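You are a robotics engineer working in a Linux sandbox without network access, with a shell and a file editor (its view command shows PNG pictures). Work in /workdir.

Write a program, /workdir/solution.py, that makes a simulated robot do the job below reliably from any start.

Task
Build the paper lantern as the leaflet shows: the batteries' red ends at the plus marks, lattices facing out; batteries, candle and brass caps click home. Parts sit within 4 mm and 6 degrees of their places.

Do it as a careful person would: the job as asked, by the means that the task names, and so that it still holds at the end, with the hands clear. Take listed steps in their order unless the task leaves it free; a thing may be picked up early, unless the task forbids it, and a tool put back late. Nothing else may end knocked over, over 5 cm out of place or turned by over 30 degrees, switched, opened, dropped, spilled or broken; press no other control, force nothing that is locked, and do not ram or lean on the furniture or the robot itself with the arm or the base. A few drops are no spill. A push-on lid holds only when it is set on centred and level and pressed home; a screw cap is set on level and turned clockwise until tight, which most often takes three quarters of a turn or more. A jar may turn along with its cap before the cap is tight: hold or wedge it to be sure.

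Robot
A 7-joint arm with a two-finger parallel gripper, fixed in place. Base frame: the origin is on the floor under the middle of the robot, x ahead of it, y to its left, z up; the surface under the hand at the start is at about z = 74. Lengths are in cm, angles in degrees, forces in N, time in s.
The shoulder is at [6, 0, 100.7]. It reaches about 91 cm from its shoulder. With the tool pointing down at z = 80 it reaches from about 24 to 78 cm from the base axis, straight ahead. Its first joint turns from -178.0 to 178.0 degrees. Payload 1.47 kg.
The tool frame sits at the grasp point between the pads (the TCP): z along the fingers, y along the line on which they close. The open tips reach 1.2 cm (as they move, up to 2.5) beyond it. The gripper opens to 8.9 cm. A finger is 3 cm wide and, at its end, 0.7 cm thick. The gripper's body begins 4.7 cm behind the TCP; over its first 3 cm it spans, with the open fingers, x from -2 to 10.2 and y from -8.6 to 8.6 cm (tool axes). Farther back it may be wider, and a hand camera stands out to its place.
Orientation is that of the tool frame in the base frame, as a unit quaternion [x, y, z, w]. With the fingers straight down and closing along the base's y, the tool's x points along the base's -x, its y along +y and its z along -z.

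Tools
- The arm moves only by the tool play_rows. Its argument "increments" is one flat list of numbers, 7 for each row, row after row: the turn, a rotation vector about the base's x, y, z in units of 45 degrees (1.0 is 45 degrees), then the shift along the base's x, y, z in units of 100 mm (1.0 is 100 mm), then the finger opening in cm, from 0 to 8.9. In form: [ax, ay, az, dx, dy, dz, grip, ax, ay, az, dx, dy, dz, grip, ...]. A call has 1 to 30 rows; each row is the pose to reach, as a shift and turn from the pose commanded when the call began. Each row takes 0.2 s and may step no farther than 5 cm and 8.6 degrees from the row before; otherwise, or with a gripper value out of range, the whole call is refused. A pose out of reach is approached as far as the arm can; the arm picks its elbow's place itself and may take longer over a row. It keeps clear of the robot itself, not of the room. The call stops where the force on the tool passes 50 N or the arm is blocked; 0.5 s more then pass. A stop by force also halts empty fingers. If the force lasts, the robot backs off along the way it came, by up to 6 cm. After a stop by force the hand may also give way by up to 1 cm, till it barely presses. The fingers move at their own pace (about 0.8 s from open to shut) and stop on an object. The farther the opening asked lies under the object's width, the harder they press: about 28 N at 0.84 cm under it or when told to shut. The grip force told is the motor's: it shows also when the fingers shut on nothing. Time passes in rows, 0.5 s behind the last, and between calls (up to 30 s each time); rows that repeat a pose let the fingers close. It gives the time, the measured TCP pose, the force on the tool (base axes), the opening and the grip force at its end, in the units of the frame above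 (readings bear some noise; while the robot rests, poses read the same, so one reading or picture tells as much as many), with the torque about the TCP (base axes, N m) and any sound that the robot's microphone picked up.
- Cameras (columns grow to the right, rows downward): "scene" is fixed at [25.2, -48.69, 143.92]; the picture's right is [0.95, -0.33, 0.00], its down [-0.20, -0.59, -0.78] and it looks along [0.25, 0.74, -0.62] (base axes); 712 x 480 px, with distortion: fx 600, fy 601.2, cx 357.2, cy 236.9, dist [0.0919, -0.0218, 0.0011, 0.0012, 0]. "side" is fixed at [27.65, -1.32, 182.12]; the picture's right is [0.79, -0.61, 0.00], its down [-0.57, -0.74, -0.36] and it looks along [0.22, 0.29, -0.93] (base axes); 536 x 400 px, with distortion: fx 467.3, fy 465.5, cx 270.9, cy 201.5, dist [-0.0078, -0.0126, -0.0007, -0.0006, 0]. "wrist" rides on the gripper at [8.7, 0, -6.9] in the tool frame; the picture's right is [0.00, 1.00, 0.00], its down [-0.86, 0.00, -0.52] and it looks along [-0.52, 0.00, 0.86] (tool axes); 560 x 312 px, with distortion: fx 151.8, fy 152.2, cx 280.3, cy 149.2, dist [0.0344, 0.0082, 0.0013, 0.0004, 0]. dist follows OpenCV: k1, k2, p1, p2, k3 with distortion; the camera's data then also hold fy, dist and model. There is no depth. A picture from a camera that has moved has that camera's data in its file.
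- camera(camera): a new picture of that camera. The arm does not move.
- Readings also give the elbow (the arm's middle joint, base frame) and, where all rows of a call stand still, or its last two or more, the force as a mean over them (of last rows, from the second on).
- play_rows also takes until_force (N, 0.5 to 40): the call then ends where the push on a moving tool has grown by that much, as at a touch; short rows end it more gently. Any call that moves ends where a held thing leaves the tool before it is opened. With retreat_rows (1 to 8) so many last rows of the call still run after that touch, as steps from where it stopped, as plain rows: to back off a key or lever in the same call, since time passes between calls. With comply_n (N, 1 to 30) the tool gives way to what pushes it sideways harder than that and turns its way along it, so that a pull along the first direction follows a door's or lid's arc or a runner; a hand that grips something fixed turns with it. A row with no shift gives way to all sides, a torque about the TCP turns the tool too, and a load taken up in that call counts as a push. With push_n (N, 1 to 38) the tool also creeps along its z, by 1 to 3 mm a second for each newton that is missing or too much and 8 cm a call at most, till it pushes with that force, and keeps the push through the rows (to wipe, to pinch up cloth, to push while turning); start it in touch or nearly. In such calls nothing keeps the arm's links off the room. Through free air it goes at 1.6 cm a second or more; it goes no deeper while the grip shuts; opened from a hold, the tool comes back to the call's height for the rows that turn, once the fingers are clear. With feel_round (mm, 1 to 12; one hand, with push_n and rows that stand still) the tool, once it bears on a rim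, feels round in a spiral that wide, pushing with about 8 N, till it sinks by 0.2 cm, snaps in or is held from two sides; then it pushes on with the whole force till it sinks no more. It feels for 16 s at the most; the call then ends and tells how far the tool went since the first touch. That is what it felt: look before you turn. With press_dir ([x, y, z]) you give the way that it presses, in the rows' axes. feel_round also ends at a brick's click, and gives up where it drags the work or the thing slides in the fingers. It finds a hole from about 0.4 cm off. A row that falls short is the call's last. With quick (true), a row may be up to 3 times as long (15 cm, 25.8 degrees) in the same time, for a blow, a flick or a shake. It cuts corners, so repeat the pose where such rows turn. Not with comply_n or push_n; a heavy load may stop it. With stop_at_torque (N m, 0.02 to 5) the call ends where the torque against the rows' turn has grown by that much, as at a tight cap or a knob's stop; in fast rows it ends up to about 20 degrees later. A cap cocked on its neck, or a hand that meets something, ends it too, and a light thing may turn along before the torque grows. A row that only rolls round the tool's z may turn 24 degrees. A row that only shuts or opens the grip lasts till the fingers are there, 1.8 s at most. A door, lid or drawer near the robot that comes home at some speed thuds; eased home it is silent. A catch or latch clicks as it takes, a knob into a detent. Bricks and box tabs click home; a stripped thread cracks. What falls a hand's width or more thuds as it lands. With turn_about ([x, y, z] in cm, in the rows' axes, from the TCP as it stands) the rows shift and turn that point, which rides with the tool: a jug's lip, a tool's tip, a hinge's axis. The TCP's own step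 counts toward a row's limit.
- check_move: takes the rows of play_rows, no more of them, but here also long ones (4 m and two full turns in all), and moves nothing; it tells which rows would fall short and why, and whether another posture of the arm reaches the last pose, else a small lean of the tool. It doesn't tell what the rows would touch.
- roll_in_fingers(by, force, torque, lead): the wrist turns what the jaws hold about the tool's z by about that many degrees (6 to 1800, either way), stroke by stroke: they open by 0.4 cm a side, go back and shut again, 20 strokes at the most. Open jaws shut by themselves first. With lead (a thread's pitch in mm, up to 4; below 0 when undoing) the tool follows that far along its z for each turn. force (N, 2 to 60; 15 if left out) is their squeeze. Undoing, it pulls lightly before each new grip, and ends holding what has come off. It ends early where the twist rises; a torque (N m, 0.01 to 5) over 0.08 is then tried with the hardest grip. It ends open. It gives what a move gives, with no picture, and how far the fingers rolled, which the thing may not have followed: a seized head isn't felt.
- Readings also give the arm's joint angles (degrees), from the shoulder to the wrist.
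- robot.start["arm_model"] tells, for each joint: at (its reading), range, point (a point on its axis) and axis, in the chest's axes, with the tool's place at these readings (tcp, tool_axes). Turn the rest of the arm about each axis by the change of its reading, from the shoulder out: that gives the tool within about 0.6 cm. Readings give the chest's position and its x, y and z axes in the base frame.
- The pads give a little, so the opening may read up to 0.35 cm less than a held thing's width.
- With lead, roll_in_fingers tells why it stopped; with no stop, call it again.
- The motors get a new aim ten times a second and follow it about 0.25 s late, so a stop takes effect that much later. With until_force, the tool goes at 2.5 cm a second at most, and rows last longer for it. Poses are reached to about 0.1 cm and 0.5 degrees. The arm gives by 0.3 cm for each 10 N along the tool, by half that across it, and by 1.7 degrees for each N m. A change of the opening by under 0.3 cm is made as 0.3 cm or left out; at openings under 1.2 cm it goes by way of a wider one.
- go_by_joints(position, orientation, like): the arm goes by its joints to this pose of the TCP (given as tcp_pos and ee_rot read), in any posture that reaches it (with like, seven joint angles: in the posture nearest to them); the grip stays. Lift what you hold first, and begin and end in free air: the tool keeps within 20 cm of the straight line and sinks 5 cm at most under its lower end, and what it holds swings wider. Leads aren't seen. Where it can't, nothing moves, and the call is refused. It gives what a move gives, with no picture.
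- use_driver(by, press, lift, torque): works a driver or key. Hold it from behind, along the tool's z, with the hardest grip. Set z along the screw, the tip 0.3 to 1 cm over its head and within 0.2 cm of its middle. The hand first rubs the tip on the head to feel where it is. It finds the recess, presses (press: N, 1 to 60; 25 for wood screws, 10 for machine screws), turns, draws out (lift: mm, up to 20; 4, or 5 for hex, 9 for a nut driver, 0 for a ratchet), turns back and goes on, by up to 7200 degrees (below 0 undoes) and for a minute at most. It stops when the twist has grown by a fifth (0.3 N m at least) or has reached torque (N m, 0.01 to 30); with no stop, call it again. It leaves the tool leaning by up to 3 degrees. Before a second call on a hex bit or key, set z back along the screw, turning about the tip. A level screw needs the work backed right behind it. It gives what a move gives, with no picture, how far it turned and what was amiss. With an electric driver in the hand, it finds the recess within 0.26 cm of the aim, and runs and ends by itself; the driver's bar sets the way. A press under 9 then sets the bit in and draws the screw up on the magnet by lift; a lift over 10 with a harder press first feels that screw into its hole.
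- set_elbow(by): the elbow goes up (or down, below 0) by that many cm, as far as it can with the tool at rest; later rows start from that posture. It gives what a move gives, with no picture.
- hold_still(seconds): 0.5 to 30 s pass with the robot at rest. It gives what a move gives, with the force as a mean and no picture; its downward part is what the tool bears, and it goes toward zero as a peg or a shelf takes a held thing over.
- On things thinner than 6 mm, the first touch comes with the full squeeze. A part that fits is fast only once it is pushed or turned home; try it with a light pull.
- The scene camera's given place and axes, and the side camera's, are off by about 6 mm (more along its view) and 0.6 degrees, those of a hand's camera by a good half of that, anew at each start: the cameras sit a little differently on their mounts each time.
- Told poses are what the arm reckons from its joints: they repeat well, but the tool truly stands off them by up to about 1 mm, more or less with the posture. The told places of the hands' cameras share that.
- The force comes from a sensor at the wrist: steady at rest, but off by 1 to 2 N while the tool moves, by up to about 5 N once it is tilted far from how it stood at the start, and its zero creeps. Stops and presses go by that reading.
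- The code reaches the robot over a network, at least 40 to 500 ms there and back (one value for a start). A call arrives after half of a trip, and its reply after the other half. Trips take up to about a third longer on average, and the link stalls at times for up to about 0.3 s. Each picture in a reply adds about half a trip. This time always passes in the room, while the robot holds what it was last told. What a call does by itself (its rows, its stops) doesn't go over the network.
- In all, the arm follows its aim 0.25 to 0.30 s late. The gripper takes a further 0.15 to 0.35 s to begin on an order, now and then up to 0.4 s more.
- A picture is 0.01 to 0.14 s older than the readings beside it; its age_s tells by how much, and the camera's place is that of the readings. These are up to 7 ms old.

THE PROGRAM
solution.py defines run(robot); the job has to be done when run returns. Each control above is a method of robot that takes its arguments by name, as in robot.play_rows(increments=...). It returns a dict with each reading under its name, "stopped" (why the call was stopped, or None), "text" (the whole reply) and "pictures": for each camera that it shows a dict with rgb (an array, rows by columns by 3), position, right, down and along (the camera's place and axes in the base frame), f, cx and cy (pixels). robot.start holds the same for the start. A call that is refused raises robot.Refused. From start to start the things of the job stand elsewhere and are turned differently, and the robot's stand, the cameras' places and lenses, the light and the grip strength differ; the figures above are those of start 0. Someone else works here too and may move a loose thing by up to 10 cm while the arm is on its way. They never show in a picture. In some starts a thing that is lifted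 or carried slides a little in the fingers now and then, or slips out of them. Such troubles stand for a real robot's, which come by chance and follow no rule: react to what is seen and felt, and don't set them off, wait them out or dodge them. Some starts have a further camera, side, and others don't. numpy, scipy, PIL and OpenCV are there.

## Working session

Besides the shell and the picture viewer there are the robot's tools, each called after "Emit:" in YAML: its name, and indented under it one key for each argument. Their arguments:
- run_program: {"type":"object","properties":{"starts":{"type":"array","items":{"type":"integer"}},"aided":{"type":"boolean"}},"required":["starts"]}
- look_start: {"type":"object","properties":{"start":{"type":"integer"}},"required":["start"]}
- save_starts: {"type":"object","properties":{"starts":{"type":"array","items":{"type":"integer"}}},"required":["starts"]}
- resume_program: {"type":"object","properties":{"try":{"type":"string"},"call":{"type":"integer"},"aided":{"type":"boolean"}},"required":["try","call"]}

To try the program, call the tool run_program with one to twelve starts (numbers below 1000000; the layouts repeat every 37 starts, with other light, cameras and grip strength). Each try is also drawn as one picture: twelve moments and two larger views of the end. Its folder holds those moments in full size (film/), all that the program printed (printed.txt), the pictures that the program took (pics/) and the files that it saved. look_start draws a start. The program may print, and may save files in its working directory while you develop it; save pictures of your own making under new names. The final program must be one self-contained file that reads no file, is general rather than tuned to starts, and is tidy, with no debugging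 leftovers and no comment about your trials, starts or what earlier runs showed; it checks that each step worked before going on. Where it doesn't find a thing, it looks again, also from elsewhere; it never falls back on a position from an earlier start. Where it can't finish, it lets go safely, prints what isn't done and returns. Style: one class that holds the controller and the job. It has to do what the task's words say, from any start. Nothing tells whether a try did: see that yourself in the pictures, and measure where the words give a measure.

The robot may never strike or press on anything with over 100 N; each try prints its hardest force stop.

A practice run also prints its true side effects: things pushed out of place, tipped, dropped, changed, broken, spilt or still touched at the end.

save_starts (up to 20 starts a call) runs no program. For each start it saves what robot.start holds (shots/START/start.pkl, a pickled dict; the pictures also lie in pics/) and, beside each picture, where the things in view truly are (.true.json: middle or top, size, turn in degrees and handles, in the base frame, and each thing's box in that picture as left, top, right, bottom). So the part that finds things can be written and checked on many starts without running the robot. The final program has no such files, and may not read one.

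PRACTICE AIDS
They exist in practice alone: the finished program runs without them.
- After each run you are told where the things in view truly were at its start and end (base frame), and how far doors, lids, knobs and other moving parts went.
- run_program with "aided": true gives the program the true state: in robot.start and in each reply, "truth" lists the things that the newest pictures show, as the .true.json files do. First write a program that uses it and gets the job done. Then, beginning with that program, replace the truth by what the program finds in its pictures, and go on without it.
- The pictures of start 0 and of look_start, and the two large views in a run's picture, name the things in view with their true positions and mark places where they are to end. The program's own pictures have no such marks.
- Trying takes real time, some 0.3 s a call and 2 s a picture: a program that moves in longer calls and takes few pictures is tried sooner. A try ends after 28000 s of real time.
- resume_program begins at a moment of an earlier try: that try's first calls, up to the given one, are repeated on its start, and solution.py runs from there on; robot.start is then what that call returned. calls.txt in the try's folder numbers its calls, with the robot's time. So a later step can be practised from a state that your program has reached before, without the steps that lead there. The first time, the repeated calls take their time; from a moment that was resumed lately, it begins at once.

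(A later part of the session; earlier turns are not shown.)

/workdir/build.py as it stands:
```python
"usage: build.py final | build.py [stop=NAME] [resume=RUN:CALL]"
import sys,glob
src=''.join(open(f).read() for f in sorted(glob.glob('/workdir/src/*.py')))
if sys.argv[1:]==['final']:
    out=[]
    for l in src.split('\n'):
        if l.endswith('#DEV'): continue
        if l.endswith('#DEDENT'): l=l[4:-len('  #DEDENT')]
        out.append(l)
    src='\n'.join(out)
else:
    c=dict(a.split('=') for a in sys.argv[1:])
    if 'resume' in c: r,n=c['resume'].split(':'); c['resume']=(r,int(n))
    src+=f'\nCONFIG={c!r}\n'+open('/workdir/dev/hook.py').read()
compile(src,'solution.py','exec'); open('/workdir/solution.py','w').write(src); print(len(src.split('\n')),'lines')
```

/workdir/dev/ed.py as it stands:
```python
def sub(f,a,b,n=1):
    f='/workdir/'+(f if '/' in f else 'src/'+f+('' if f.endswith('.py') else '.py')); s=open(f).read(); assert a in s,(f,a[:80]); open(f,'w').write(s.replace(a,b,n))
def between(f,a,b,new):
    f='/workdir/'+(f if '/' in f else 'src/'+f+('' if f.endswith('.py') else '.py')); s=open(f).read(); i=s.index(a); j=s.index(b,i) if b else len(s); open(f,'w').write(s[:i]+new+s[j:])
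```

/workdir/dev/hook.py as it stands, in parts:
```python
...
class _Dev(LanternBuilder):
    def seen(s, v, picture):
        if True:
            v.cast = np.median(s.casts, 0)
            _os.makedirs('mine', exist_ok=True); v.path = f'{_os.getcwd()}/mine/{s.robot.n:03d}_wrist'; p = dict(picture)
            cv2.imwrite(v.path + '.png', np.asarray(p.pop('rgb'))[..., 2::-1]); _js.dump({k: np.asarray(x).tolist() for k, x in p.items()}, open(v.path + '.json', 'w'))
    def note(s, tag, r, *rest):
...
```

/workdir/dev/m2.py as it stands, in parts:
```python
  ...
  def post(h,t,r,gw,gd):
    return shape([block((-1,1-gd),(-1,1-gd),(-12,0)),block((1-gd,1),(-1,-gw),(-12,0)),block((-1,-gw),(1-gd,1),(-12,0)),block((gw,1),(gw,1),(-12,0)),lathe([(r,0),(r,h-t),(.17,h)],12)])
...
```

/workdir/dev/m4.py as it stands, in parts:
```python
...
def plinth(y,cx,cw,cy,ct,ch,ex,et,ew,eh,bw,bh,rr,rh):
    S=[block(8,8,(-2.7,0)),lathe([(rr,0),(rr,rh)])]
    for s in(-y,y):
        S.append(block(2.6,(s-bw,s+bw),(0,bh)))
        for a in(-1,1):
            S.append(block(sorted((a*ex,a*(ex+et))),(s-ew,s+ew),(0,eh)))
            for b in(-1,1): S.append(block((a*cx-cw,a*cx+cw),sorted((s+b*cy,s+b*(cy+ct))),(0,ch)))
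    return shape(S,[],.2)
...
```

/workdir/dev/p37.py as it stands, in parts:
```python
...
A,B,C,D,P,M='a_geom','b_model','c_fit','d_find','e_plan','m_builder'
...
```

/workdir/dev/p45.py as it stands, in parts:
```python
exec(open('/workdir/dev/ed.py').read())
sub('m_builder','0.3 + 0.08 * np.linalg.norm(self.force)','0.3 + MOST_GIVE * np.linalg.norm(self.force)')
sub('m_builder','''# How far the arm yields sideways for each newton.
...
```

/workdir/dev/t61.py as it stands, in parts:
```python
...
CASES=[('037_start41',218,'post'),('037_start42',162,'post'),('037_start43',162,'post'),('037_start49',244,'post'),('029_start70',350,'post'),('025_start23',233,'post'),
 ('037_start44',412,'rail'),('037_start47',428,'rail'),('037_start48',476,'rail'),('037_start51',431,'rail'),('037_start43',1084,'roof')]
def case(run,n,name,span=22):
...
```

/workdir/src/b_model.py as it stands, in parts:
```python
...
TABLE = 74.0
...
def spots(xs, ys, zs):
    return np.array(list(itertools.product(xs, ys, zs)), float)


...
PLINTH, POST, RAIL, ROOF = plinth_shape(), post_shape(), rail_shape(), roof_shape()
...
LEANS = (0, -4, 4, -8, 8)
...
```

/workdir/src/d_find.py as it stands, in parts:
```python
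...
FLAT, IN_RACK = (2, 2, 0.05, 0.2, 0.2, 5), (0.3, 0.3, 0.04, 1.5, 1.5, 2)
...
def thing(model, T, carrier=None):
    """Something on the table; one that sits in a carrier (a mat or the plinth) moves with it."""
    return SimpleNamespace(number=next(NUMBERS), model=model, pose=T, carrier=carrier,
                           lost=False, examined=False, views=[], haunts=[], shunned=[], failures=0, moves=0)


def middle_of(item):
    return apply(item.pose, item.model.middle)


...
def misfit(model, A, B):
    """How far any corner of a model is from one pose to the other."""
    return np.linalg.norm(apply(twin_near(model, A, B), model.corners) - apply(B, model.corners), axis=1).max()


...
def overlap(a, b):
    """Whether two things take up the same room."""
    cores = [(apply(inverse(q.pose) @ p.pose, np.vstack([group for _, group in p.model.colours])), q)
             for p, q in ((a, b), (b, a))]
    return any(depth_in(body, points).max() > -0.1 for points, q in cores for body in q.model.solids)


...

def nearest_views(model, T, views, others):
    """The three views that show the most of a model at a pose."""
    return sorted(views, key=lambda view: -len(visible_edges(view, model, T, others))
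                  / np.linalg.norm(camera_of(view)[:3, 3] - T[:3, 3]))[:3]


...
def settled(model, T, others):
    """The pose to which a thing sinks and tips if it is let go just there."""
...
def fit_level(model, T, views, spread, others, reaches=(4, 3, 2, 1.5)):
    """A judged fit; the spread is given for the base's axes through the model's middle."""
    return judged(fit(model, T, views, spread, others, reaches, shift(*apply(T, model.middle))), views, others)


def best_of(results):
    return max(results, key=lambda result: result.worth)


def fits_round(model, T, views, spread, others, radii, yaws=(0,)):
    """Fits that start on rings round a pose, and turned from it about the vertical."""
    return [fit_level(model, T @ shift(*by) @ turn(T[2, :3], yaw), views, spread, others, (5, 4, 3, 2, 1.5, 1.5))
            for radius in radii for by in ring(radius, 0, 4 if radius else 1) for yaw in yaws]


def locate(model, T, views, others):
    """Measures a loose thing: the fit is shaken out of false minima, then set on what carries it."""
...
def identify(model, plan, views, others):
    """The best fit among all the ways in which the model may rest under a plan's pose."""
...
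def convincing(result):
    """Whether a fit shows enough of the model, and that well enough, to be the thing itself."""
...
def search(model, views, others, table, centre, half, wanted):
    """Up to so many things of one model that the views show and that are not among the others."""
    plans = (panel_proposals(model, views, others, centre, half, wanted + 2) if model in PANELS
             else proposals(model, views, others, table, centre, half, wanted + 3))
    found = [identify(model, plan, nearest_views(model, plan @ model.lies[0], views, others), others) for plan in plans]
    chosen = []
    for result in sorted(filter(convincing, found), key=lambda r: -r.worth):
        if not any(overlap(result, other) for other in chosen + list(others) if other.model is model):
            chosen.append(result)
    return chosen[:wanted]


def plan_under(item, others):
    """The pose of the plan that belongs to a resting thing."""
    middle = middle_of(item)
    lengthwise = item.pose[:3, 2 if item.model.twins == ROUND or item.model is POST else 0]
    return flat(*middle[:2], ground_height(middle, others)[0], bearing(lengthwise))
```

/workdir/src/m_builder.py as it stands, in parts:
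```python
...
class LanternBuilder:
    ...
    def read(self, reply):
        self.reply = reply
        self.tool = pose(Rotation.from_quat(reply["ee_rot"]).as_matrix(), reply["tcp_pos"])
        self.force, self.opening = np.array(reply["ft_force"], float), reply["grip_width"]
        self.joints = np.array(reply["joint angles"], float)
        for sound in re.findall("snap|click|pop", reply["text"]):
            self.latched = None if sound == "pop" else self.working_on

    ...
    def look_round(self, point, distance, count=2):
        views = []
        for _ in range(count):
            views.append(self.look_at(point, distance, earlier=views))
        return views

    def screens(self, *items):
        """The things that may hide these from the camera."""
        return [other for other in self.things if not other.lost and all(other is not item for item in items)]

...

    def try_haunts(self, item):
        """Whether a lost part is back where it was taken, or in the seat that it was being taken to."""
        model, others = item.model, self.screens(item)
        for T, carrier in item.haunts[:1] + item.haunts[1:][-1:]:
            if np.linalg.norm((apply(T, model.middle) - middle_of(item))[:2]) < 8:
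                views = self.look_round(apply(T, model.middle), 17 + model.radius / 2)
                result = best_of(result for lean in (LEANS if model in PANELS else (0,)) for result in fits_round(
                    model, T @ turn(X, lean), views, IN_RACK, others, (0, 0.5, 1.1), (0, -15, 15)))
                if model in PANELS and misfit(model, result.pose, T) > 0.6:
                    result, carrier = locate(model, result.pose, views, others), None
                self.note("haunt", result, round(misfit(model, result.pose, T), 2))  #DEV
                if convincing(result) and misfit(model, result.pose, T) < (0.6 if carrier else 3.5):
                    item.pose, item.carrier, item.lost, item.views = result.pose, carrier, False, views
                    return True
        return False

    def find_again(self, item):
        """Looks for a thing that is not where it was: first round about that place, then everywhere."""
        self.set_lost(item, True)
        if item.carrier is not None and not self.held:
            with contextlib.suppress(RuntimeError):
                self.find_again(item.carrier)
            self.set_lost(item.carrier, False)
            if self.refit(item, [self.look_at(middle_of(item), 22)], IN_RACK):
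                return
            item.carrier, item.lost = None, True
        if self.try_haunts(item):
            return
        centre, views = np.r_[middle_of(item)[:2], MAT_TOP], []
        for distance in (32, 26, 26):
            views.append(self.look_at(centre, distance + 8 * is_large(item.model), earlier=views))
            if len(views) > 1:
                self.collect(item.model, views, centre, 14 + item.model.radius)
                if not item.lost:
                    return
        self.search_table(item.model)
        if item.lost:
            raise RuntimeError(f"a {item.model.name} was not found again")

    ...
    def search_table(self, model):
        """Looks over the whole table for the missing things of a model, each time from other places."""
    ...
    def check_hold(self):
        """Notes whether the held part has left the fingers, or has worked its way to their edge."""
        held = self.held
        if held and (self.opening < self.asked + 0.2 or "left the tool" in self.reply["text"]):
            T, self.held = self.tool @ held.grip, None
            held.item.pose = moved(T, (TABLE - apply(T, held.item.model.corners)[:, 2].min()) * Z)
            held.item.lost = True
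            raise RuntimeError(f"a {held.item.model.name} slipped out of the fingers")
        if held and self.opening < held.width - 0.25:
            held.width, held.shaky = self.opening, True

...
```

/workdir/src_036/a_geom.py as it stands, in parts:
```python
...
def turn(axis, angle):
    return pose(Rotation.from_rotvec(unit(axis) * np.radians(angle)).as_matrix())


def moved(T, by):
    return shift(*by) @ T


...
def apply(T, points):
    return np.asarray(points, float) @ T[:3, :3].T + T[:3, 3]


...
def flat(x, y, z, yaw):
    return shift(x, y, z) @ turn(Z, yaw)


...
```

```bash
cd /workdir && cat > dev/p46.py <<'EOF'
exec(open('/workdir/dev/ed.py').read())
between('m_builder','    def try_haunts(self, item):','    def find_again(','''    def try_haunts(self, item, haunts):
        """Whether a lost part is at or near one of these poses, each given with what would carry it there."""
        model, others = item.model, self.screens(item)
        for T, carrier in haunts:
            if np.linalg.norm((apply(T, model.middle) - middle_of(item))[:2]) < 8:
                views = self.look_round(apply(T, model.middle), 17 + model.radius / 2)
                result = best_of(result for lean in (LEANS if model in PANELS else (0,)) for result in fits_round(
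                    model, T @ turn(X, lean), views, IN_RACK, others, (0, 0.5, 1.1), (0, -15, 15)))
                doubtful = not convincing(result) and model not in PANELS
                if doubtful or model in PANELS and misfit(model, result.pose, T) > 0.6:
                    result, carrier = locate(model, result.pose, views, others), None
                self.note("haunt", result, round(misfit(model, result.pose, T), 2))  #DEV
                if (convincing(result) and result.worth > 0.5 * doubtful
                        and misfit(model, result.pose, T) < (0.6 if carrier else 3.5)):
                    item.pose, item.carrier, item.lost, item.views = result.pose, carrier, False, views
                    return True
        return False

''')
sub('m_builder','''        if self.try_haunts(item):
            return
''','''        if self.try_haunts(item, item.haunts[:1] + item.haunts[1:][-1:]):
            return
''')
sub('m_builder','''        self.search_table(item.model)
        if item.lost:
''','''        if not (item.haunts and self.try_haunts(item, [(item.pose, None)])):
            self.search_table(item.model)
        if item.lost:
''')
sub('m_builder','''            held.item.pose = moved(T, (TABLE - apply(T, held.item.model.corners)[:, 2].min()) * Z)
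            held.item.lost = True
''','''            held.item.pose, held.item.lost = settled(held.item.model, T, self.screens(held.item)), True
''')
sub('d_find','''def nearest_views(''','''def plinth_proposals(plinth, views, others, count):
    """The places and turns on the plinth, where its colour can't show it, at which a post's edges are best seen."""
    views, steps = nearest_views(PLINTH, plinth.pose, views, ()), range(-7, 8, 2)
    posts = [thing(POST, plinth.pose @ flat(x, y, 0, yaw) @ POST.lies[0])
             for x, y, yaw in spots(steps, steps, range(0, 180, 15))]
    results = [fit_level(POST, post.pose, views, (1, 1, 0.02, 0.4, 0.4, 8), others, (8, 5, 3)) for post in posts
               if not any(overlap(post, other) for other in others if other.carrier is plinth)]
    return [plan_under(result, others) for result in sorted(results, key=lambda result: -result.score)[:count]]


def nearest_views(''')
sub('d_find','''    found = [identify(model, plan,''','''    for other in others if model is POST else ():
        plans += plinth_proposals(other, views, others, 3) if other.model is PLINTH else []
    found = [identify(model, plan,''')
EOF
python dev/p46.py && cat > dev/t64.py <<'EOF'
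exec(open('/workdir/dev/t61.py').read().split("if sys.argv[0]")[0])
for k in (0,1,2,3,5):
    run,n,name=CASES[k]; b,item,views,new=case(run,n,name); m=item.model; oth=b.screens(item); pl=b.plinth
    for vs in (views[2:4],views[2:5],views[5:]):
        t0=time.time(); R=search(m,vs,oth,b.table,middle_of(item),14+m.radius,1)
        print(k,len(vs),new[0],[(f'{q.score:.2f} {q.colour:.2f}',apply(q.pose,(0,0,6.27))) for q in R],f'{time.time()-t0:.0f}s')
EOF
python dev/t64.py
```

```text
0 2 [48.2, -8.8, 77.8] [('0.65 0.98', array([48.29, -8.81, 77.8 ]))] 11s
0 3 [48.2, -8.8, 77.8] [('0.63 0.93', array([48.3 , -8.79, 77.81]))] 16s
0 5 [48.2, -8.8, 77.8] [('0.65 0.83', array([48.18, -8.82, 77.81]))] 15s
1 2 [51.3, -27.9, 82.9] [] 9s
1 3 [51.3, -27.9, 82.9] [] 13s
1 5 [51.3, -27.9, 82.9] [] 13s
2 2 [48.1, -4.9, 82.1] [] 8s
2 3 [48.1, -4.9, 82.1] [] 11s
2 5 [48.1, -4.9, 82.1] [] 12s
3 2 [62.9, 24.3, 82.9] [] 10s
3 3 [62.9, 24.3, 82.9] [] 14s
3 4 [62.9, 24.3, 82.9] [] 15s
5 2 [68.7, 10.8, 77.8] [] 9s
5 3 [68.7, 10.8, 77.8] [('0.59 0.77', array([68.69, 10.81, 77.79]))] 13s
5 4 [68.7, 10.8, 77.8] [] 15s
```

```bash
cd /workdir && cat > dev/slips3.py <<'EOF'
"round parts: where they slipped and how far they went"
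import glob,json,sys,os,re,numpy as np
for d in sorted(glob.glob('/workdir/runs/0[23]*')):
    if d.split('/')[-1][:3] in ('034','035') or not os.path.exists(d+'/log.txt') or not os.path.exists(d+'/calls.log'): continue
    L=[x for x in open(d+'/log.txt').read().split('\n') if x[:1].isdigit()]; C={int(l.split()[0]):l for l in open(d+'/calls.log') if l[:1].isdigit()}
    pos=lambda n:np.array(json.loads(re.search(r"(\[[-\d., ]+\]) F",C[n]).group(1)))
    for i,l in enumerate(L):
        m=re.search('TROUBLE a (battery|cap|candle) slipped',l)
        if not m: continue
        n=int(l.split()[0]); name=m.group(1); p=pos(n); k=n-1
        while ' camera ' in C[k]: k-=1
        q=pos(k); dt=float(C[n].split()[1])-float(C[n-1].split()[1])
        f=[x for x in L[i+1:] if ' locate ' in x and name in x][:1]
        e=np.array(re.search(r'at\[([^\]]+)\]',f[0]).group(1).split(),float) if f else p*np.nan
        lost=any('not found' in x for x in L[i+1:i+8])
        print(d.split('/')[-1],n,name,p.round(),f'h{p[2]-75:.0f} moved{np.linalg.norm((p-q)[:2]):.0f} in{dt:.1f}s rolled{np.linalg.norm((e-p)[:2]):.0f} z{e[2]:.0f}','LOST'*lost)
EOF
python dev/slips3.py
```

```text
Traceback (most recent call last):
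  File "/workdir/dev/slips3.py", line 12, in <module>
    q=pos(k); dt=float(C[n].split()[1])-float(C[n-1].split()[1])
                                        ~~~~~^^^^^^^^^^^^^^^^^^^
ValueError: could not convert string to float: 'None'
```

```bash
cd /workdir && sed -i "s/dt=float(C\[n\].split()\[1\])-float(C\[n-1\].split()\[1\])/dt=float(C[n].split()[1].replace('None','nan'))-float(C[k].split()[1].replace('None','nan'))/" dev/slips3.py && python dev/slips3.py 2>&1 | cut -c1-120
```

```text
020_start4 39 battery [ 29. -52.  85.] h10 moved0 in1.5s rolled1 z75 
021_start30 36 battery [59.  0. 81.] h6 moved0 in2.2s rolled15 z75 
024_start17 139 candle [63. -4. 81.] h6 moved0 in2.6s rolled17 z76 
024_start18 532 cap [45. 14. 93.] h18 moved16 in2.9s rolled3 z76 
024_start21 103 battery [84.  2. 81.] h6 moved0 in2.2s rolled0 z75 
024_start23 527 cap [ 9. 47. 81.] h6 moved5 in3.9s rolled8 z76 
024_start23 563 cap [ 3. 44. 80.] h5 moved0 in1.6s rolled8 z76 
024_start25 540 cap [35. 42. 93.] h18 moved0 in1.8s rolled7 z75 
024_start29 54 battery [ 34. -46.  81.] h6 moved0 in2.1s rolled10 z75 
024_start29 482 cap [37. 41. 85.] h10 moved0 in2.1s rolled1 z76 
025_start26 87 battery [ 61. -47.  86.] h11 moved7 in2.3s rolled12 z75 
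025_start32 68 battery [ 39. -41.  81.] h6 moved0 in1.9s rolled0 z75 
025_start32 507 cap [39. 38. 93.] h18 moved0 in2.8s rolled1 z76 
025_start32 563 cap [ 44. -24.  81.] h6 moved0 in1.9s rolled0 z76 
025_start32 577 cap [ 44. -24.  81.] h6 moved0 in1.7s rolled0 z76 
029_start66 504 cap [31. 50. 80.] h5 moved0 in1.4s rolled17 z76 
031_start75 525 cap [10. 55. 94.] h19 moved10 in2.7s rolled9 z76 
031_start79 64 battery [ 47. -14.  86.] h11 moved0 in1.9s rolled0 z79 
033_start84 112 candle [ 47. -42.  82.] h7 moved0 in1.9s rolled1 z76 
033_start87 443 cap [ 3. 61. 81.] h6 moved7 in2.1s rolled6 z75 
033_start88 436 cap [45. 19. 94.] h19 moved19 in2.9s rolled2 z75 
033_start90 509 cap [ 3. 58. 93.] h18 moved0 in2.2s rolled5 z76 
036_start93 530 cap [ 1. 51. 92.] h17 moved0 in1.8s rolled4 z76 
036_start96 113 battery [ 53. -42.  96.] h21 moved0 in1.9s rolled4 z75 
036_start98 68 battery [37. 39. 96.] h21 moved44 in5.4s rolled11 z75 
036_start98 556 cap [ 0. 61. 81.] h6 moved0 in1.7s rolled10 z76 
036_start98 568 cap [-4. 62. 91.] h16 moved6 in3.0s rolled10 z75 
036_start98 635 cap [ 0. 61. 81.] h6 moved0 in1.8s rolled0 z76 
037_start41 139 candle [ 46. -14.  85.] h10 moved0 in1.4s rolled0 z79 
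037_start44 131 candle [34. 34. 85.] h10 moved0 in2.0s rolled6 z76 
037_start45 116 candle [53. -7. 85.] h10 moved0 in2.0s rolled8 z76 
037_start45 493 cap [26. 24. 90.] h15 moved0 in1.7s rolled0 z76 
037_start45 566 cap [43. 18. 86.] h11 moved0 in1.7s rolled0 z76 
037_start46 634 cap [34. 37. 94.] h19 moved0 in1.6s rolled0 z75 
037_start47 154 candle [48. -1. 85.] h10 moved0 in1.8s rolled0 z79 
037_start48 39 battery [ 32. -10.  81.] h6 moved0 in1.6s rolled20 z75 
037_start49 118 candle [62. 17. 91.] h16 moved0 in1.6s rolled2 z77 
037_start50 86 battery [31. 39. 81.] h6 moved0 in1.6s rolled0 z75 
037_start51 75 battery [53. -4. 96.] h21 moved0 in1.6s rolled2 z77 
037_start51 126 candle [ 45. -34.  90.] h15 moved0 in1.8s rolled3 z76 
```

```bash
cd /workdir && python build.py drop=2 && python -c "import ast;ast.parse(open('solution.py').read())"
```

```text
2471 lines
```

Emit:
run_program:
  starts: [41,42,43,44,48,49,51,52,53,54,55,56]
  aided: true

```text
start 41: the program ran to its end; ended at 901 s after 453 calls; force stops 0; side effects: none; picture: runs/038_start41/film.png
truly, at the start (base frame, cm): lantern plinth middle [46.2, -14.2, 76.0], turned 92.0 degrees; grooved post middle [54.5, -31.3, 83.0], turned -93.0 degrees; grooved post middle [54.3, -37.8, 83.0], turned -93.0 degrees; grooved post middle [54.0, -44.3, 83.0], turned -93.0 degrees; grooved post middle [53.7, -50.8, 83.0], turned -93.0 degrees; cream lattice panel middle [46.2, 29.2, 80.7], turned -93.0 degrees; red lattice panel middle [45.4, 14.8, 80.7], turned -93.0 degrees; cream lattice panel middle [53.2, 28.8, 80.7], turned -93.0 degrees; red lattice panel middle [52.4, 14.4, 80.7], turned -93.0 degrees; top rail middle [34.0, -34.7, 75.4], turned -93.0 degrees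; top rail middle [39.0, -34.9, 75.4], turned -93.0 degrees; top rail middle [44.0, -35.2, 75.4], turned -93.0 degrees; top rail middle [49.0, -35.4, 75.4], turned -93.0 degrees; lantern roof middle [34.9, 10.4, 77.1], turned -161.0 degrees; lantern battery middle [30.0, -52.1, 75.3], turned 9.0 degrees; lantern battery middle [40.0, -55.3, 75.3], turned -87.0 degrees
truly, at the end (base frame, cm): lantern plinth middle [46.2, -14.2, 76.0], turned 92.0 degrees; grooved post middle [52.4, -20.0, 83.0], turned 92.0 degrees; grooved post middle [52.0, -8.0, 83.0], turned -178.0 degrees; grooved post middle [40.4, -20.4, 83.0], turned 2.0 degrees; grooved post middle [40.0, -8.4, 83.0], turned -88.0 degrees; cream lattice panel middle [40.2, -14.4, 82.7], turned -88.0 degrees; red lattice panel middle [46.4, -20.3, 82.7], turned 2.0 degrees; cream lattice panel middle [52.2, -13.9, 82.7], turned 92.0 degrees; red lattice panel middle [46.1, -8.3, 82.7], turned -178.0 degrees; top rail middle [40.2, -14.4, 89.4], turned -88.0 degrees; top rail middle [46.8, -34.2, 75.4], turned 89.0 degrees; top rail middle [43.9, -35.2, 75.4], turned -93.0 degrees; top rail middle [49.2, -35.4, 75.4], turned -90.0 degrees; lantern roof middle [34.9, 10.4, 77.1], turned -161.0 degrees; lantern battery middle [42.8, -14.4, 77.9], turned 92.0 degrees; lantern battery middle [49.6, -14.1, 77.9], turned 92.0 degrees
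Stopped: there is no way to take a rail
Not done: lower rails, upper rails, brass caps, roof

start 42: the program ran to its end; ended at 1020 s after 552 calls; force stops 0; side effects: none; picture: runs/038_start42/film.png
truly, at the start (base frame, cm): lantern plinth middle [43.8, -13.7, 76.0], turned 93.0 degrees; grooved post middle [51.4, -30.9, 83.0], turned -91.0 degrees; grooved post middle [51.3, -37.4, 83.0], turned -91.0 degrees; grooved post middle [51.1, -43.9, 83.0], turned -91.0 degrees; grooved post middle [51.0, -50.4, 83.0], turned -91.0 degrees; cream lattice panel middle [47.1, 21.5, 80.7], turned -92.0 degrees; red lattice panel middle [46.6, 7.1, 80.7], turned -92.0 degrees; cream lattice panel middle [54.1, 21.3, 80.7], turned -92.0 degrees; red lattice panel middle [53.5, 6.9, 80.7], turned -92.0 degrees; top rail middle [29.7, -34.8, 75.4], turned -95.0 degrees; top rail middle [35.9, -34.9, 75.4], turned -91.0 degrees; top rail middle [40.9, -35.0, 75.4], turned -91.0 degrees; top rail middle [45.9, -35.1, 75.4], turned -91.0 degrees; lantern roof middle [33.7, 7.5, 77.1], turned -178.0 degrees; lantern battery middle [28.0, -59.5, 74.7], turned -89.0 degrees; lantern battery middle [29.4, -46.4, 75.5], turned 176.0 degrees
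truly, at the end (base frame, cm): lantern plinth middle [43.8, -13.7, 76.0], turned 93.0 degrees; grooved post middle [50.1, -19.4, 83.0], turned 93.0 degrees; grooved post middle [49.6, -7.4, 83.0], turned -177.0 degrees; grooved post middle [38.1, -19.9, 83.0], turned 3.0 degrees; grooved post middle [37.6, -7.9, 83.1], turned -87.0 degrees; cream lattice panel middle [37.9, -14.0, 82.7], turned -87.0 degrees; red lattice panel middle [44.2, -19.6, 82.7], turned 3.0 degrees; cream lattice panel middle [49.9, -13.4, 82.7], turned 92.0 degrees; red lattice panel middle [43.6, -7.6, 82.7], turned -177.0 degrees; top rail middle [37.8, -14.0, 89.4], turned -87.0 degrees; top rail middle [49.9, -13.4, 89.4], turned -87.0 degrees; top rail middle [43.6, -7.7, 89.4], turned 3.0 degrees; top rail middle [44.1, -19.7, 89.4], turned 3.0 degrees; lantern roof middle [43.8, -13.6, 91.7], turned -177.0 degrees; lantern battery middle [47.2, -13.5, 77.9], turned 93.0 degrees; lantern battery middle [40.4, -13.9, 78.0], turned 93.0 degrees
The lantern is built.

start 43: the program ran to its end; ended at 1458 s after 628 calls; force stops 0; side effects: none; picture: runs/038_start43/film.png
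truly, at the start (base frame, cm): lantern plinth middle [38.1, -2.4, 76.0], turned -33.0 degrees; grooved post middle [49.6, -26.7, 83.0], turned -95.0 degrees; grooved post middle [49.0, -33.2, 83.0], turned -95.0 degrees; grooved post middle [48.4, -39.6, 83.0], turned -95.0 degrees; grooved post middle [47.7, -46.1, 83.0], turned -95.0 degrees; cream lattice panel middle [42.4, 32.6, 80.7], turned -92.0 degrees; red lattice panel middle [41.8, 18.2, 80.7], turned -92.0 degrees; cream lattice panel middle [49.4, 32.3, 80.7], turned -92.0 degrees; red lattice panel middle [48.8, 17.9, 80.7], turned -92.0 degrees; top rail middle [23.2, -21.0, 74.6], turned -84.0 degrees; top rail middle [33.9, -29.5, 75.4], turned -95.0 degrees; top rail middle [38.8, -30.0, 75.4], turned -95.0 degrees; top rail middle [43.8, -30.5, 75.4], turned -95.0 degrees; lantern roof middle [27.9, 20.2, 77.1], turned -90.0 degrees; lantern battery middle [31.0, -48.1, 75.5], turned -43.0 degrees; lantern battery middle [29.4, -38.0, 75.5], turned 80.0 degrees
truly, at the end (base frame, cm): lantern plinth middle [38.1, -2.4, 76.0], turned -33.0 degrees; grooved post middle [46.4, -0.6, 83.0], turned 147.0 degrees; grooved post middle [39.9, -10.7, 83.0], turned 58.0 degrees; grooved post middle [36.3, 5.9, 83.0], turned -123.0 degrees; grooved post middle [29.8, -4.2, 83.0], turned -33.0 degrees; cream lattice panel middle [34.9, -7.3, 82.7], turned -33.0 degrees; red lattice panel middle [43.2, -5.5, 82.7], turned 57.0 degrees; cream lattice panel middle [41.3, 2.7, 82.7], turned 148.0 degrees; red lattice panel middle [33.1, 1.0, 82.7], turned -123.0 degrees; top rail middle [34.9, -7.3, 89.4], turned -33.0 degrees; top rail middle [46.5, -4.7, 82.3], turned -73.0 degrees; top rail middle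 [38.8, -30.0, 75.4], turned -95.0 degrees; top rail middle [43.8, -30.5, 75.4], turned -95.0 degrees; lantern roof middle [27.9, 20.2, 77.1], turned -90.0 degrees; lantern battery middle [40.1, 0.4, 78.0], turned -33.0 degrees; lantern battery middle [36.4, -5.3, 78.0], turned -33.0 degrees
Stopped: a rail could not be made out
Not done: lower rails, upper rails, brass caps, roof

start 44: the program ran to its end; ended at 1387 s after 654 calls; force stops 0; side effects: none; picture: runs/038_start44/film.png
truly, at the start (base frame, cm): lantern plinth middle [42.8, 41.5, 76.0], turned -43.0 degrees; grooved post middle [59.0, 29.9, 83.0], turned -53.0 degrees; grooved post middle [62.9, 24.7, 83.0], turned -53.0 degrees; grooved post middle [66.8, 19.5, 83.0], turned -53.0 degrees; grooved post middle [70.7, 14.3, 83.0], turned -53.0 degrees; cream lattice panel middle [9.4, 68.2, 80.7], turned -38.0 degrees; red lattice panel middle [20.8, 59.4, 80.7], turned -38.0 degrees; cream lattice panel middle [13.7, 73.8, 80.7], turned -38.0 degrees; red lattice panel middle [25.1, 64.9, 80.7], turned -38.0 degrees; top rail middle [40.1, 20.1, 75.4], turned -40.0 degrees; top rail middle [49.3, 17.2, 75.4], turned -53.0 degrees; top rail middle [53.3, 20.2, 75.4], turned -53.0 degrees; top rail middle [57.3, 23.2, 75.4], turned -53.0 degrees; lantern roof middle [20.1, 46.9, 77.1], turned 147.0 degrees; lantern battery middle [57.2, 3.7, 75.9], turned -140.0 degrees; lantern battery middle [68.4, 1.9, 74.7], turned -110.0 degrees
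truly, at the end (base frame, cm): lantern plinth middle [42.8, 41.5, 76.0], turned -43.0 degrees; grooved post middle [42.6, 50.0, 83.0], turned -133.0 degrees; grooved post middle [51.3, 41.8, 83.0], turned 137.0 degrees; grooved post middle [43.1, 33.0, 83.0], turned 47.0 degrees; grooved post middle [34.4, 41.2, 83.0], turned -43.0 degrees; cream lattice panel middle [38.8, 37.1, 82.7], turned -43.0 degrees; red lattice panel middle [47.3, 37.5, 82.7], turned 47.0 degrees; cream lattice panel middle [47.0, 45.9, 82.7], turned 137.0 degrees; red lattice panel middle [38.5, 45.6, 82.7], turned -133.0 degrees; top rail middle [38.8, 37.1, 89.4], turned 137.0 degrees; top rail middle [46.9, 45.9, 89.4], turned -43.0 degrees; top rail middle [47.2, 37.4, 89.4], turned 47.0 degrees; top rail middle [38.5, 45.6, 89.4], turned 47.0 degrees; lantern roof middle [42.9, 41.5, 91.7], turned 137.0 degrees; lantern battery middle [45.2, 43.9, 77.9], turned -43.0 degrees; lantern battery middle [40.5, 39.0, 77.9], turned -43.0 degrees
The lantern is built.

start 48: the program ran to its end; ended at 850 s after 479 calls; force stops 0; side effects: none; picture: runs/038_start48/film.png
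truly, at the start (base frame, cm): lantern plinth middle [50.1, 4.2, 76.0], turned 44.0 degrees; grooved post middle [52.0, -15.0, 83.0], turned -90.0 degrees; grooved post middle [52.0, -21.5, 83.0], turned -90.0 degrees; grooved post middle [52.0, -28.0, 83.0], turned -90.0 degrees; grooved post middle [52.0, -34.5, 83.0], turned -90.0 degrees; cream lattice panel middle [44.1, 44.2, 80.7], turned -89.0 degrees; red lattice panel middle [44.3, 29.8, 80.7], turned -89.0 degrees; cream lattice panel middle [51.1, 44.3, 80.7], turned -89.0 degrees; red lattice panel middle [51.3, 29.9, 80.7], turned -89.0 degrees; top rail middle [28.8, -22.2, 75.2], turned 87.0 degrees; top rail middle [36.6, -19.3, 75.4], turned -90.0 degrees; top rail middle [41.6, -19.3, 75.4], turned -90.0 degrees; top rail middle [46.6, -19.3, 75.4], turned -90.0 degrees; lantern roof middle [34.1, 23.0, 77.1], turned 92.0 degrees; lantern battery middle [31.0, -10.1, 75.5], turned -166.0 degrees; lantern battery middle [37.3, -40.2, 74.7], turned 176.0 degrees
truly, at the end (base frame, cm): lantern plinth middle [50.1, 4.2, 76.0], turned 44.0 degrees; grooved post middle [52.0, -15.0, 83.0], turned -90.0 degrees; grooved post middle [52.0, -21.5, 83.0], turned -90.0 degrees; grooved post middle [52.0, -28.0, 83.0], turned -90.0 degrees; grooved post middle [52.0, -34.5, 83.0], turned -90.0 degrees; cream lattice panel middle [44.1, 44.2, 80.7], turned -89.0 degrees; red lattice panel middle [44.3, 29.8, 80.7], turned -89.0 degrees; cream lattice panel middle [51.1, 44.3, 80.7], turned -89.0 degrees; red lattice panel middle [51.3, 29.9, 80.7], turned -89.0 degrees; top rail middle [28.8, -22.2, 75.2], turned 87.0 degrees; top rail middle [36.6, -19.3, 75.4], turned -90.0 degrees; top rail middle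 [41.6, -19.3, 75.4], turned -90.0 degrees; top rail middle [45.2, -19.7, 75.4], turned -89.0 degrees; lantern roof middle [34.1, 23.0, 77.1], turned 92.0 degrees; lantern battery middle [47.8, 6.7, 77.9], turned 44.0 degrees; lantern battery middle [47.0, -18.3, 75.5], turned 90.0 degrees
Stopped: a battery was not found again
Not done: batteries, candle, posts, cream panels, red panels, lower rails, upper rails, brass caps, roof

start 49: the program ran to its end; ended at 1924 s after 1097 calls; force stops 0; side effects: none; picture: runs/038_start49/film.png
truly, at the start (base frame, cm): lantern plinth middle [41.6, 38.1, 76.0], turned -157.0 degrees; grooved post middle [60.8, 30.0, 83.0], turned -45.0 degrees; grooved post middle [65.4, 25.4, 83.0], turned -45.0 degrees; grooved post middle [70.0, 20.9, 83.0], turned -45.0 degrees; grooved post middle [74.7, 16.3, 83.0], turned -45.0 degrees; cream lattice panel middle [9.0, 70.0, 80.7], turned -37.0 degrees; red lattice panel middle [20.5, 61.4, 80.7], turned -37.0 degrees; cream lattice panel middle [13.2, 75.6, 80.7], turned -37.0 degrees; red lattice panel middle [24.7, 67.1, 80.7], turned -37.0 degrees; top rail middle [49.5, 12.5, 75.4], turned -45.0 degrees; top rail middle [53.0, 16.0, 75.4], turned -45.0 degrees; top rail middle [56.5, 19.6, 75.4], turned -45.0 degrees; top rail middle [60.1, 23.2, 75.4], turned -45.0 degrees; lantern roof middle [17.4, 47.6, 77.1], turned -135.0 degrees; lantern battery middle [48.9, 4.7, 74.7], turned 141.0 degrees; lantern battery middle [71.6, 7.7, 75.5], turned -123.0 degrees
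truly, at the end (base frame, cm): lantern plinth middle [41.6, 38.1, 76.0], turned -157.0 degrees; grooved post middle [44.8, 46.0, 83.0], turned -157.0 degrees; grooved post middle [49.5, 35.0, 83.1], turned 113.0 degrees; grooved post middle [33.8, 41.3, 83.0], turned -67.0 degrees; grooved post middle [38.4, 30.2, 83.1], turned 23.0 degrees; cream lattice panel middle [44.0, 32.6, 82.7], turned 23.0 degrees; red lattice panel middle [47.1, 40.5, 82.7], turned 113.0 degrees; cream lattice panel middle [39.2, 43.7, 82.7], turned -157.0 degrees; red lattice panel middle [36.0, 35.8, 82.7], turned -67.0 degrees; top rail middle [39.3, 43.7, 89.4], turned 23.0 degrees; top rail middle [43.9, 32.6, 89.4], turned 23.0 degrees; top rail middle [36.1, 35.8, 89.4], turned 113.0 degrees; top rail middle [47.1, 40.5, 89.4], turned 113.0 degrees; lantern roof middle [41.5, 38.1, 91.7], turned -157.0 degrees; lantern battery middle [43.1, 35.0, 77.9], turned -157.0 degrees; lantern battery middle [40.3, 41.2, 77.9], turned -157.0 degrees
74 138s TROUBLE a battery slipped out of the fingers
The lantern is built.

start 51: the program ran to its end; ended at 3581 s after 2126 calls; force stops 0; side effects: none; picture: runs/038_start51/film.png
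truly, at the start (base frame, cm): lantern plinth middle [47.8, 4.5, 76.0], turned -111.0 degrees; grooved post middle [50.7, -13.8, 83.0], turned -83.0 degrees; grooved post middle [51.5, -20.2, 83.0], turned -83.0 degrees; grooved post middle [52.3, -26.7, 83.0], turned -83.0 degrees; grooved post middle [53.1, -33.1, 83.0], turned -83.0 degrees; cream lattice panel middle [46.3, 43.7, 80.7], turned -90.0 degrees; red lattice panel middle [46.3, 29.3, 80.7], turned -90.0 degrees; cream lattice panel middle [53.3, 43.7, 80.7], turned -90.0 degrees; red lattice panel middle [53.3, 29.3, 80.7], turned -90.0 degrees; top rail middle [31.0, -20.5, 75.4], turned -83.0 degrees; top rail middle [36.0, -19.9, 75.4], turned -83.0 degrees; top rail middle [40.9, -19.3, 75.4], turned -83.0 degrees; top rail middle [45.9, -18.7, 75.4], turned -83.0 degrees; lantern roof middle [32.7, 24.1, 77.1], turned -10.0 degrees; lantern battery middle [26.2, -36.3, 74.7], turned 60.0 degrees; lantern battery middle [45.6, -42.2, 74.7], turned 28.0 degrees
truly, at the end (base frame, cm): lantern plinth middle [47.9, 4.6, 76.0], turned -111.0 degrees; grooved post middle [55.7, 8.1, 83.4], turned 159.0 degrees; grooved post middle [51.4, -3.1, 83.1], turned 69.0 degrees; grooved post middle [44.4, 12.4, 83.0], turned -111.0 degrees; grooved post middle [40.2, 1.2, 83.1], turned -21.0 degrees; cream lattice panel middle [53.6, 2.4, 82.7], turned 69.0 degrees; red lattice panel middle [45.8, -1.0, 82.7], turned -21.0 degrees; cream lattice panel middle [42.3, 6.8, 82.7], turned -110.0 degrees; red lattice panel middle [50.0, 10.2, 82.7], turned 159.0 degrees; top rail middle [53.6, 2.5, 89.2], turned 69.0 degrees; top rail middle [42.4, 6.8, 89.4], turned -111.0 degrees; top rail middle [45.9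, -0.9, 89.6], turned -21.0 degrees; top rail middle [50.1, 10.2, 89.9], turned -21.0 degrees; lantern roof middle [32.7, 24.1, 77.1], turned -10.0 degrees; lantern battery middle [51.1, 3.5, 77.9], turned -111.0 degrees; lantern battery middle [44.7, 5.8, 77.9], turned -111.0 degrees
Stopped: the brass caps are not all in place
Not done: brass caps, roof

start 52: the program ran to its end; ended at 2076 s after 1013 calls; force stops 0; side effects: none; picture: runs/038_start52/film.png
truly, at the start (base frame, cm): lantern plinth middle [38.8, 37.3, 76.0], turned -94.0 degrees; grooved post middle [56.8, 27.5, 83.0], turned -49.0 degrees; grooved post middle [61.1, 22.6, 83.0], turned -49.0 degrees; grooved post middle [65.4, 17.7, 83.0], turned -49.0 degrees; grooved post middle [69.7, 12.8, 83.0], turned -49.0 degrees; cream lattice panel middle [8.9, 64.9, 80.7], turned -40.0 degrees; red lattice panel middle [19.9, 55.6, 80.7], turned -40.0 degrees; cream lattice panel middle [13.4, 70.2, 80.7], turned -40.0 degrees; red lattice panel middle [24.4, 61.0, 80.7], turned -40.0 degrees; top rail middle [44.3, 10.7, 75.4], turned -49.0 degrees; top rail middle [48.1, 14.0, 75.4], turned -49.0 degrees; top rail middle [51.8, 17.4, 75.4], turned -49.0 degrees; top rail middle [55.6, 20.7, 75.4], turned -49.0 degrees; lantern roof middle [13.0, 47.7, 77.1], turned -40.0 degrees; lantern battery middle [53.1, -7.4, 74.7], turned -22.0 degrees; lantern battery middle [62.7, -0.7, 75.2], turned 133.0 degrees
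truly, at the end (base frame, cm): lantern plinth middle [38.9, 37.3, 76.0], turned -94.0 degrees; grooved post middle [44.4, 30.8, 83.0], turned 86.0 degrees; grooved post middle [45.3, 42.8, 83.0], turned 176.0 degrees; grooved post middle [33.3, 43.7, 83.0], turned -94.0 degrees; grooved post middle [32.5, 31.7, 83.0], turned -4.0 degrees; cream lattice panel middle [44.8, 36.9, 82.7], turned 86.0 degrees; red lattice panel middle [38.5, 31.3, 82.7], turned -4.0 degrees; cream lattice panel middle [32.8, 37.8, 82.7], turned -94.0 degrees; red lattice panel middle [39.3, 43.3, 82.7], turned 177.0 degrees; top rail middle [32.9, 37.7, 89.4], turned 86.0 degrees; top rail middle [44.9, 36.9, 89.4], turned 86.0 degrees; top rail middle [38.5, 31.3, 89.4], turned -4.0 degrees; top rail middle [39.3, 43.3, 89.4], turned -4.0 degrees; lantern roof middle [15.1, 43.4, 77.0], turned -80.0 degrees; lantern battery middle [42.3, 37.1, 77.9], turned -94.0 degrees; lantern battery middle [35.5, 37.6, 77.9], turned -94.0 degrees
Stopped: a roof was not found again
Not done: roof

start 53: the program ran to its end; ended at 1558 s after 737 calls; force stops 0; side effects: none; picture: runs/038_start53/film.png
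truly, at the start (base frame, cm): lantern plinth middle [39.7, 33.6, 76.0], turned 137.0 degrees; grooved post middle [54.0, 26.1, 83.0], turned -43.0 degrees; grooved post middle [58.8, 21.7, 83.0], turned -43.0 degrees; grooved post middle [63.6, 17.3, 83.0], turned -43.0 degrees; grooved post middle [68.4, 12.9, 83.0], turned -43.0 degrees; cream lattice panel middle [11.5, 59.8, 80.7], turned -45.0 degrees; red lattice panel middle [21.6, 49.5, 80.7], turned -45.0 degrees; cream lattice panel middle [16.5, 64.7, 80.7], turned -45.0 degrees; red lattice panel middle [26.6, 54.5, 80.7], turned -45.0 degrees; top rail middle [43.3, 8.2, 75.4], turned -43.0 degrees; top rail middle [46.7, 11.9, 75.4], turned -43.0 degrees; top rail middle [50.1, 15.6, 75.4], turned -43.0 degrees; top rail middle [53.5, 19.2, 75.4], turned -43.0 degrees; lantern roof middle [10.3, 46.1, 77.1], turned 97.0 degrees; lantern battery middle [49.7, -2.7, 75.2], turned 58.0 degrees; lantern battery middle [63.2, -1.3, 75.2], turned 144.0 degrees
truly, at the end (base frame, cm): lantern plinth middle [39.7, 33.6, 76.0], turned 137.0 degrees; grooved post middle [39.4, 42.1, 83.1], turned -133.0 degrees; grooved post middle [48.1, 33.9, 83.1], turned 136.0 degrees; grooved post middle [39.9, 25.1, 83.1], turned 47.0 degrees; grooved post middle [31.2, 33.4, 83.1], turned -44.0 degrees; cream lattice panel middle [35.5, 29.3, 82.7], turned -43.0 degrees; red lattice panel middle [44.0, 29.5, 82.7], turned 47.0 degrees; cream lattice panel middle [43.7, 38.0, 82.7], turned 137.0 degrees; red lattice panel middle [35.3, 37.8, 82.7], turned -134.0 degrees; top rail middle [35.5, 29.3, 89.4], turned -43.0 degrees; top rail middle [43.8, 38.0, 89.4], turned -44.0 degrees; top rail middle [35.3,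 37.8, 89.4], turned 47.0 degrees; top rail middle [44.0, 29.5, 89.4], turned 47.0 degrees; lantern roof middle [39.6, 33.7, 91.7], turned 47.0 degrees; lantern battery middle [37.4, 31.1, 77.9], turned 137.0 degrees; lantern battery middle [42.1, 36.0, 77.9], turned 137.0 degrees
The lantern is built.

start 54: the program ran to its end; ended at 1122 s after 494 calls; force stops 1, the hardest at 50 N; side effects: none; picture: runs/038_start54/film.png
truly, at the start (base frame, cm): lantern plinth middle [46.8, -10.9, 76.0], turned -63.0 degrees; grooved post middle [52.0, -30.0, 83.0], turned -90.0 degrees; grooved post middle [52.0, -36.5, 83.0], turned -90.0 degrees; grooved post middle [52.0, -43.0, 83.0], turned -90.0 degrees; grooved post middle [52.0, -49.5, 83.0], turned -90.0 degrees; cream lattice panel middle [47.0, 29.6, 80.7], turned -95.0 degrees; red lattice panel middle [45.7, 15.2, 80.7], turned -95.0 degrees; cream lattice panel middle [54.0, 28.9, 80.7], turned -95.0 degrees; red lattice panel middle [52.6, 14.6, 80.7], turned -95.0 degrees; top rail middle [31.6, -34.3, 75.4], turned -90.0 degrees; top rail middle [42.5, -54.9, 75.1], turned -2.0 degrees; top rail middle [41.6, -34.3, 75.4], turned -90.0 degrees; top rail middle [46.6, -34.3, 75.4], turned -90.0 degrees; lantern roof middle [32.2, 9.9, 77.1], turned 171.0 degrees; lantern battery middle [38.5, -46.4, 75.5], turned 1.0 degrees; lantern battery middle [27.7, -53.9, 75.2], turned -1.0 degrees
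truly, at the end (base frame, cm): lantern plinth middle [46.8, -10.9, 76.0], turned -63.0 degrees; grooved post middle [54.9, -13.5, 83.0], turned 117.0 degrees; grooved post middle [44.2, -19.0, 83.0], turned 27.0 degrees; grooved post middle [49.4, -2.8, 83.0], turned -153.0 degrees; grooved post middle [38.7, -8.3, 83.0], turned -63.0 degrees; cream lattice panel middle [41.5, -13.6, 82.7], turned -63.0 degrees; red lattice panel middle [49.6, -16.3, 82.7], turned 27.0 degrees; cream lattice panel middle [52.1, -8.1, 82.7], turned 117.0 degrees; red lattice panel middle [44.1, -5.5, 82.7], turned -153.0 degrees; top rail middle [41.4, -13.7, 89.4], turned -63.0 degrees; top rail middle [42.5, -55.5, 74.6], turned -2.0 degrees; top rail middle [41.9, -32.8, 75.4], turned -93.0 degrees; top rail middle [46.8, -33.2, 75.4], turned -92.0 degrees; lantern roof middle [32.2, 9.9, 77.1], turned 171.0 degrees; lantern battery middle [49.8, -9.4, 77.9], turned -63.0 degrees; lantern battery middle [43.8, -12.5, 77.9], turned -63.0 degrees
Stopped: there is no way to take a rail
Not done: lower rails, upper rails, brass caps, roof

start 55: the program ran to its end; ended at 1078 s after 587 calls; force stops 0; side effects: none; picture: runs/038_start55/film.png
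truly, at the start (base frame, cm): lantern plinth middle [42.3, -2.5, 76.0], turned 56.0 degrees; grooved post middle [50.1, -26.6, 83.0], turned -98.0 degrees; grooved post middle [49.3, -33.1, 83.0], turned -98.0 degrees; grooved post middle [48.4, -39.5, 83.0], turned -98.0 degrees; grooved post middle [47.5, -46.0, 83.0], turned -98.0 degrees; cream lattice panel middle [42.3, 32.9, 80.7], turned -93.0 degrees; red lattice panel middle [41.5, 18.5, 80.7], turned -93.0 degrees; cream lattice panel middle [49.2, 32.6, 80.7], turned -93.0 degrees; red lattice panel middle [48.5, 18.2, 80.7], turned -93.0 degrees; top rail middle [24.1, -31.2, 74.6], turned -96.0 degrees; top rail middle [34.3, -28.8, 75.4], turned -98.0 degrees; top rail middle [39.3, -29.5, 75.4], turned -98.0 degrees; top rail middle [44.2, -30.2, 75.4], turned -98.0 degrees; lantern roof middle [29.8, 16.7, 77.1], turned -99.0 degrees; lantern battery middle [31.9, -54.4, 74.7], turned 156.0 degrees; lantern battery middle [38.9, -42.7, 75.5], turned -60.0 degrees
truly, at the end (base frame, cm): lantern plinth middle [42.3, -2.5, 76.0], turned 56.0 degrees; grooved post middle [50.7, -0.9, 83.0], turned 146.0 degrees; grooved post middle [43.9, -10.8, 83.0], turned 55.0 degrees; grooved post middle [40.8, 5.9, 83.1], turned -124.0 degrees; grooved post middle [34.0, -4.0, 83.1], turned -34.0 degrees; cream lattice panel middle [47.3, -5.8, 82.7], turned 56.0 degrees; red lattice panel middle [38.9, -7.4, 82.7], turned -35.0 degrees; cream lattice panel middle [37.4, 1.0, 82.7], turned -124.0 degrees; red lattice panel middle [45.7, 2.5, 82.7], turned 146.0 degrees; top rail middle [37.4, 1.0, 89.4], turned 56.0 degrees; top rail middle [47.2, -5.9, 89.4], turned 55.0 degrees; top rail middle [38.9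, -7.4, 89.4], turned -35.0 degrees; top rail middle [45.7, 2.5, 89.4], turned -35.0 degrees; lantern roof middle [42.3, -2.4, 91.7], turned -125.0 degrees; lantern battery middle [45.2, -4.3, 77.9], turned 56.0 degrees; lantern battery middle [39.5, -0.5, 77.9], turned 56.0 degrees
The lantern is built.

start 56: the program ran to its end; ended at 1224 s after 664 calls; force stops 0; side effects: none; picture: runs/038_start56/film.png
truly, at the start (base frame, cm): lantern plinth middle [36.9, 36.2, 76.0], turned -138.0 degrees; grooved post middle [58.6, 32.4, 83.0], turned -40.0 degrees; grooved post middle [63.6, 28.2, 83.0], turned -40.0 degrees; grooved post middle [68.6, 24.1, 83.0], turned -40.0 degrees; grooved post middle [73.6, 19.9, 83.0], turned -40.0 degrees; cream lattice panel middle [12.4, 67.2, 80.7], turned -45.0 degrees; red lattice panel middle [22.6, 57.0, 80.7], turned -45.0 degrees; cream lattice panel middle [17.4, 72.1, 80.7], turned -45.0 degrees; red lattice panel middle [27.6, 62.0, 80.7], turned -45.0 degrees; top rail middle [43.7, 14.0, 75.1], turned 135.0 degrees; top rail middle [52.1, 17.8, 75.4], turned -40.0 degrees; top rail middle [55.3, 21.7, 75.4], turned -40.0 degrees; top rail middle [58.5, 25.5, 75.4], turned -40.0 degrees; lantern roof middle [15.4, 46.1, 77.1], turned -104.0 degrees; lantern battery middle [61.0, 1.5, 75.5], turned -78.0 degrees; lantern battery middle [64.2, 8.6, 75.9], turned -40.0 degrees
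truly, at the end (base frame, cm): lantern plinth middle [36.9, 36.2, 76.0], turned -138.0 degrees; grooved post middle [37.4, 44.7, 83.0], turned -138.0 degrees; grooved post middle [45.4, 35.8, 83.1], turned 133.0 degrees; grooved post middle [36.5, 27.7, 83.1], turned 42.0 degrees; grooved post middle [28.5, 36.7, 83.0], turned -48.0 degrees; cream lattice panel middle [32.9, 40.7, 82.7], turned -138.0 degrees; red lattice panel middle [41.3, 40.3, 82.7], turned 132.0 degrees; cream lattice panel middle [41.0, 31.8, 82.7], turned 42.0 degrees; red lattice panel middle [32.4, 32.2, 82.7], turned -48.0 degrees; top rail middle [33.0, 40.7, 89.4], turned -138.0 degrees; top rail middle [41.0, 31.8, 89.4], turned 42.0 degrees; top rail middle [32.5, 32.2, 89.4], turned 132.0 degrees; top rail middle [41.4, 40.3, 89.4], turned 132.0 degrees; lantern roof middle [36.9, 36.2, 91.7], turned -138.0 degrees; lantern battery middle [34.8, 38.8, 77.9], turned -138.0 degrees; lantern battery middle [39.3, 33.8, 77.9], turned -138.0 degrees
The lantern is built.
```

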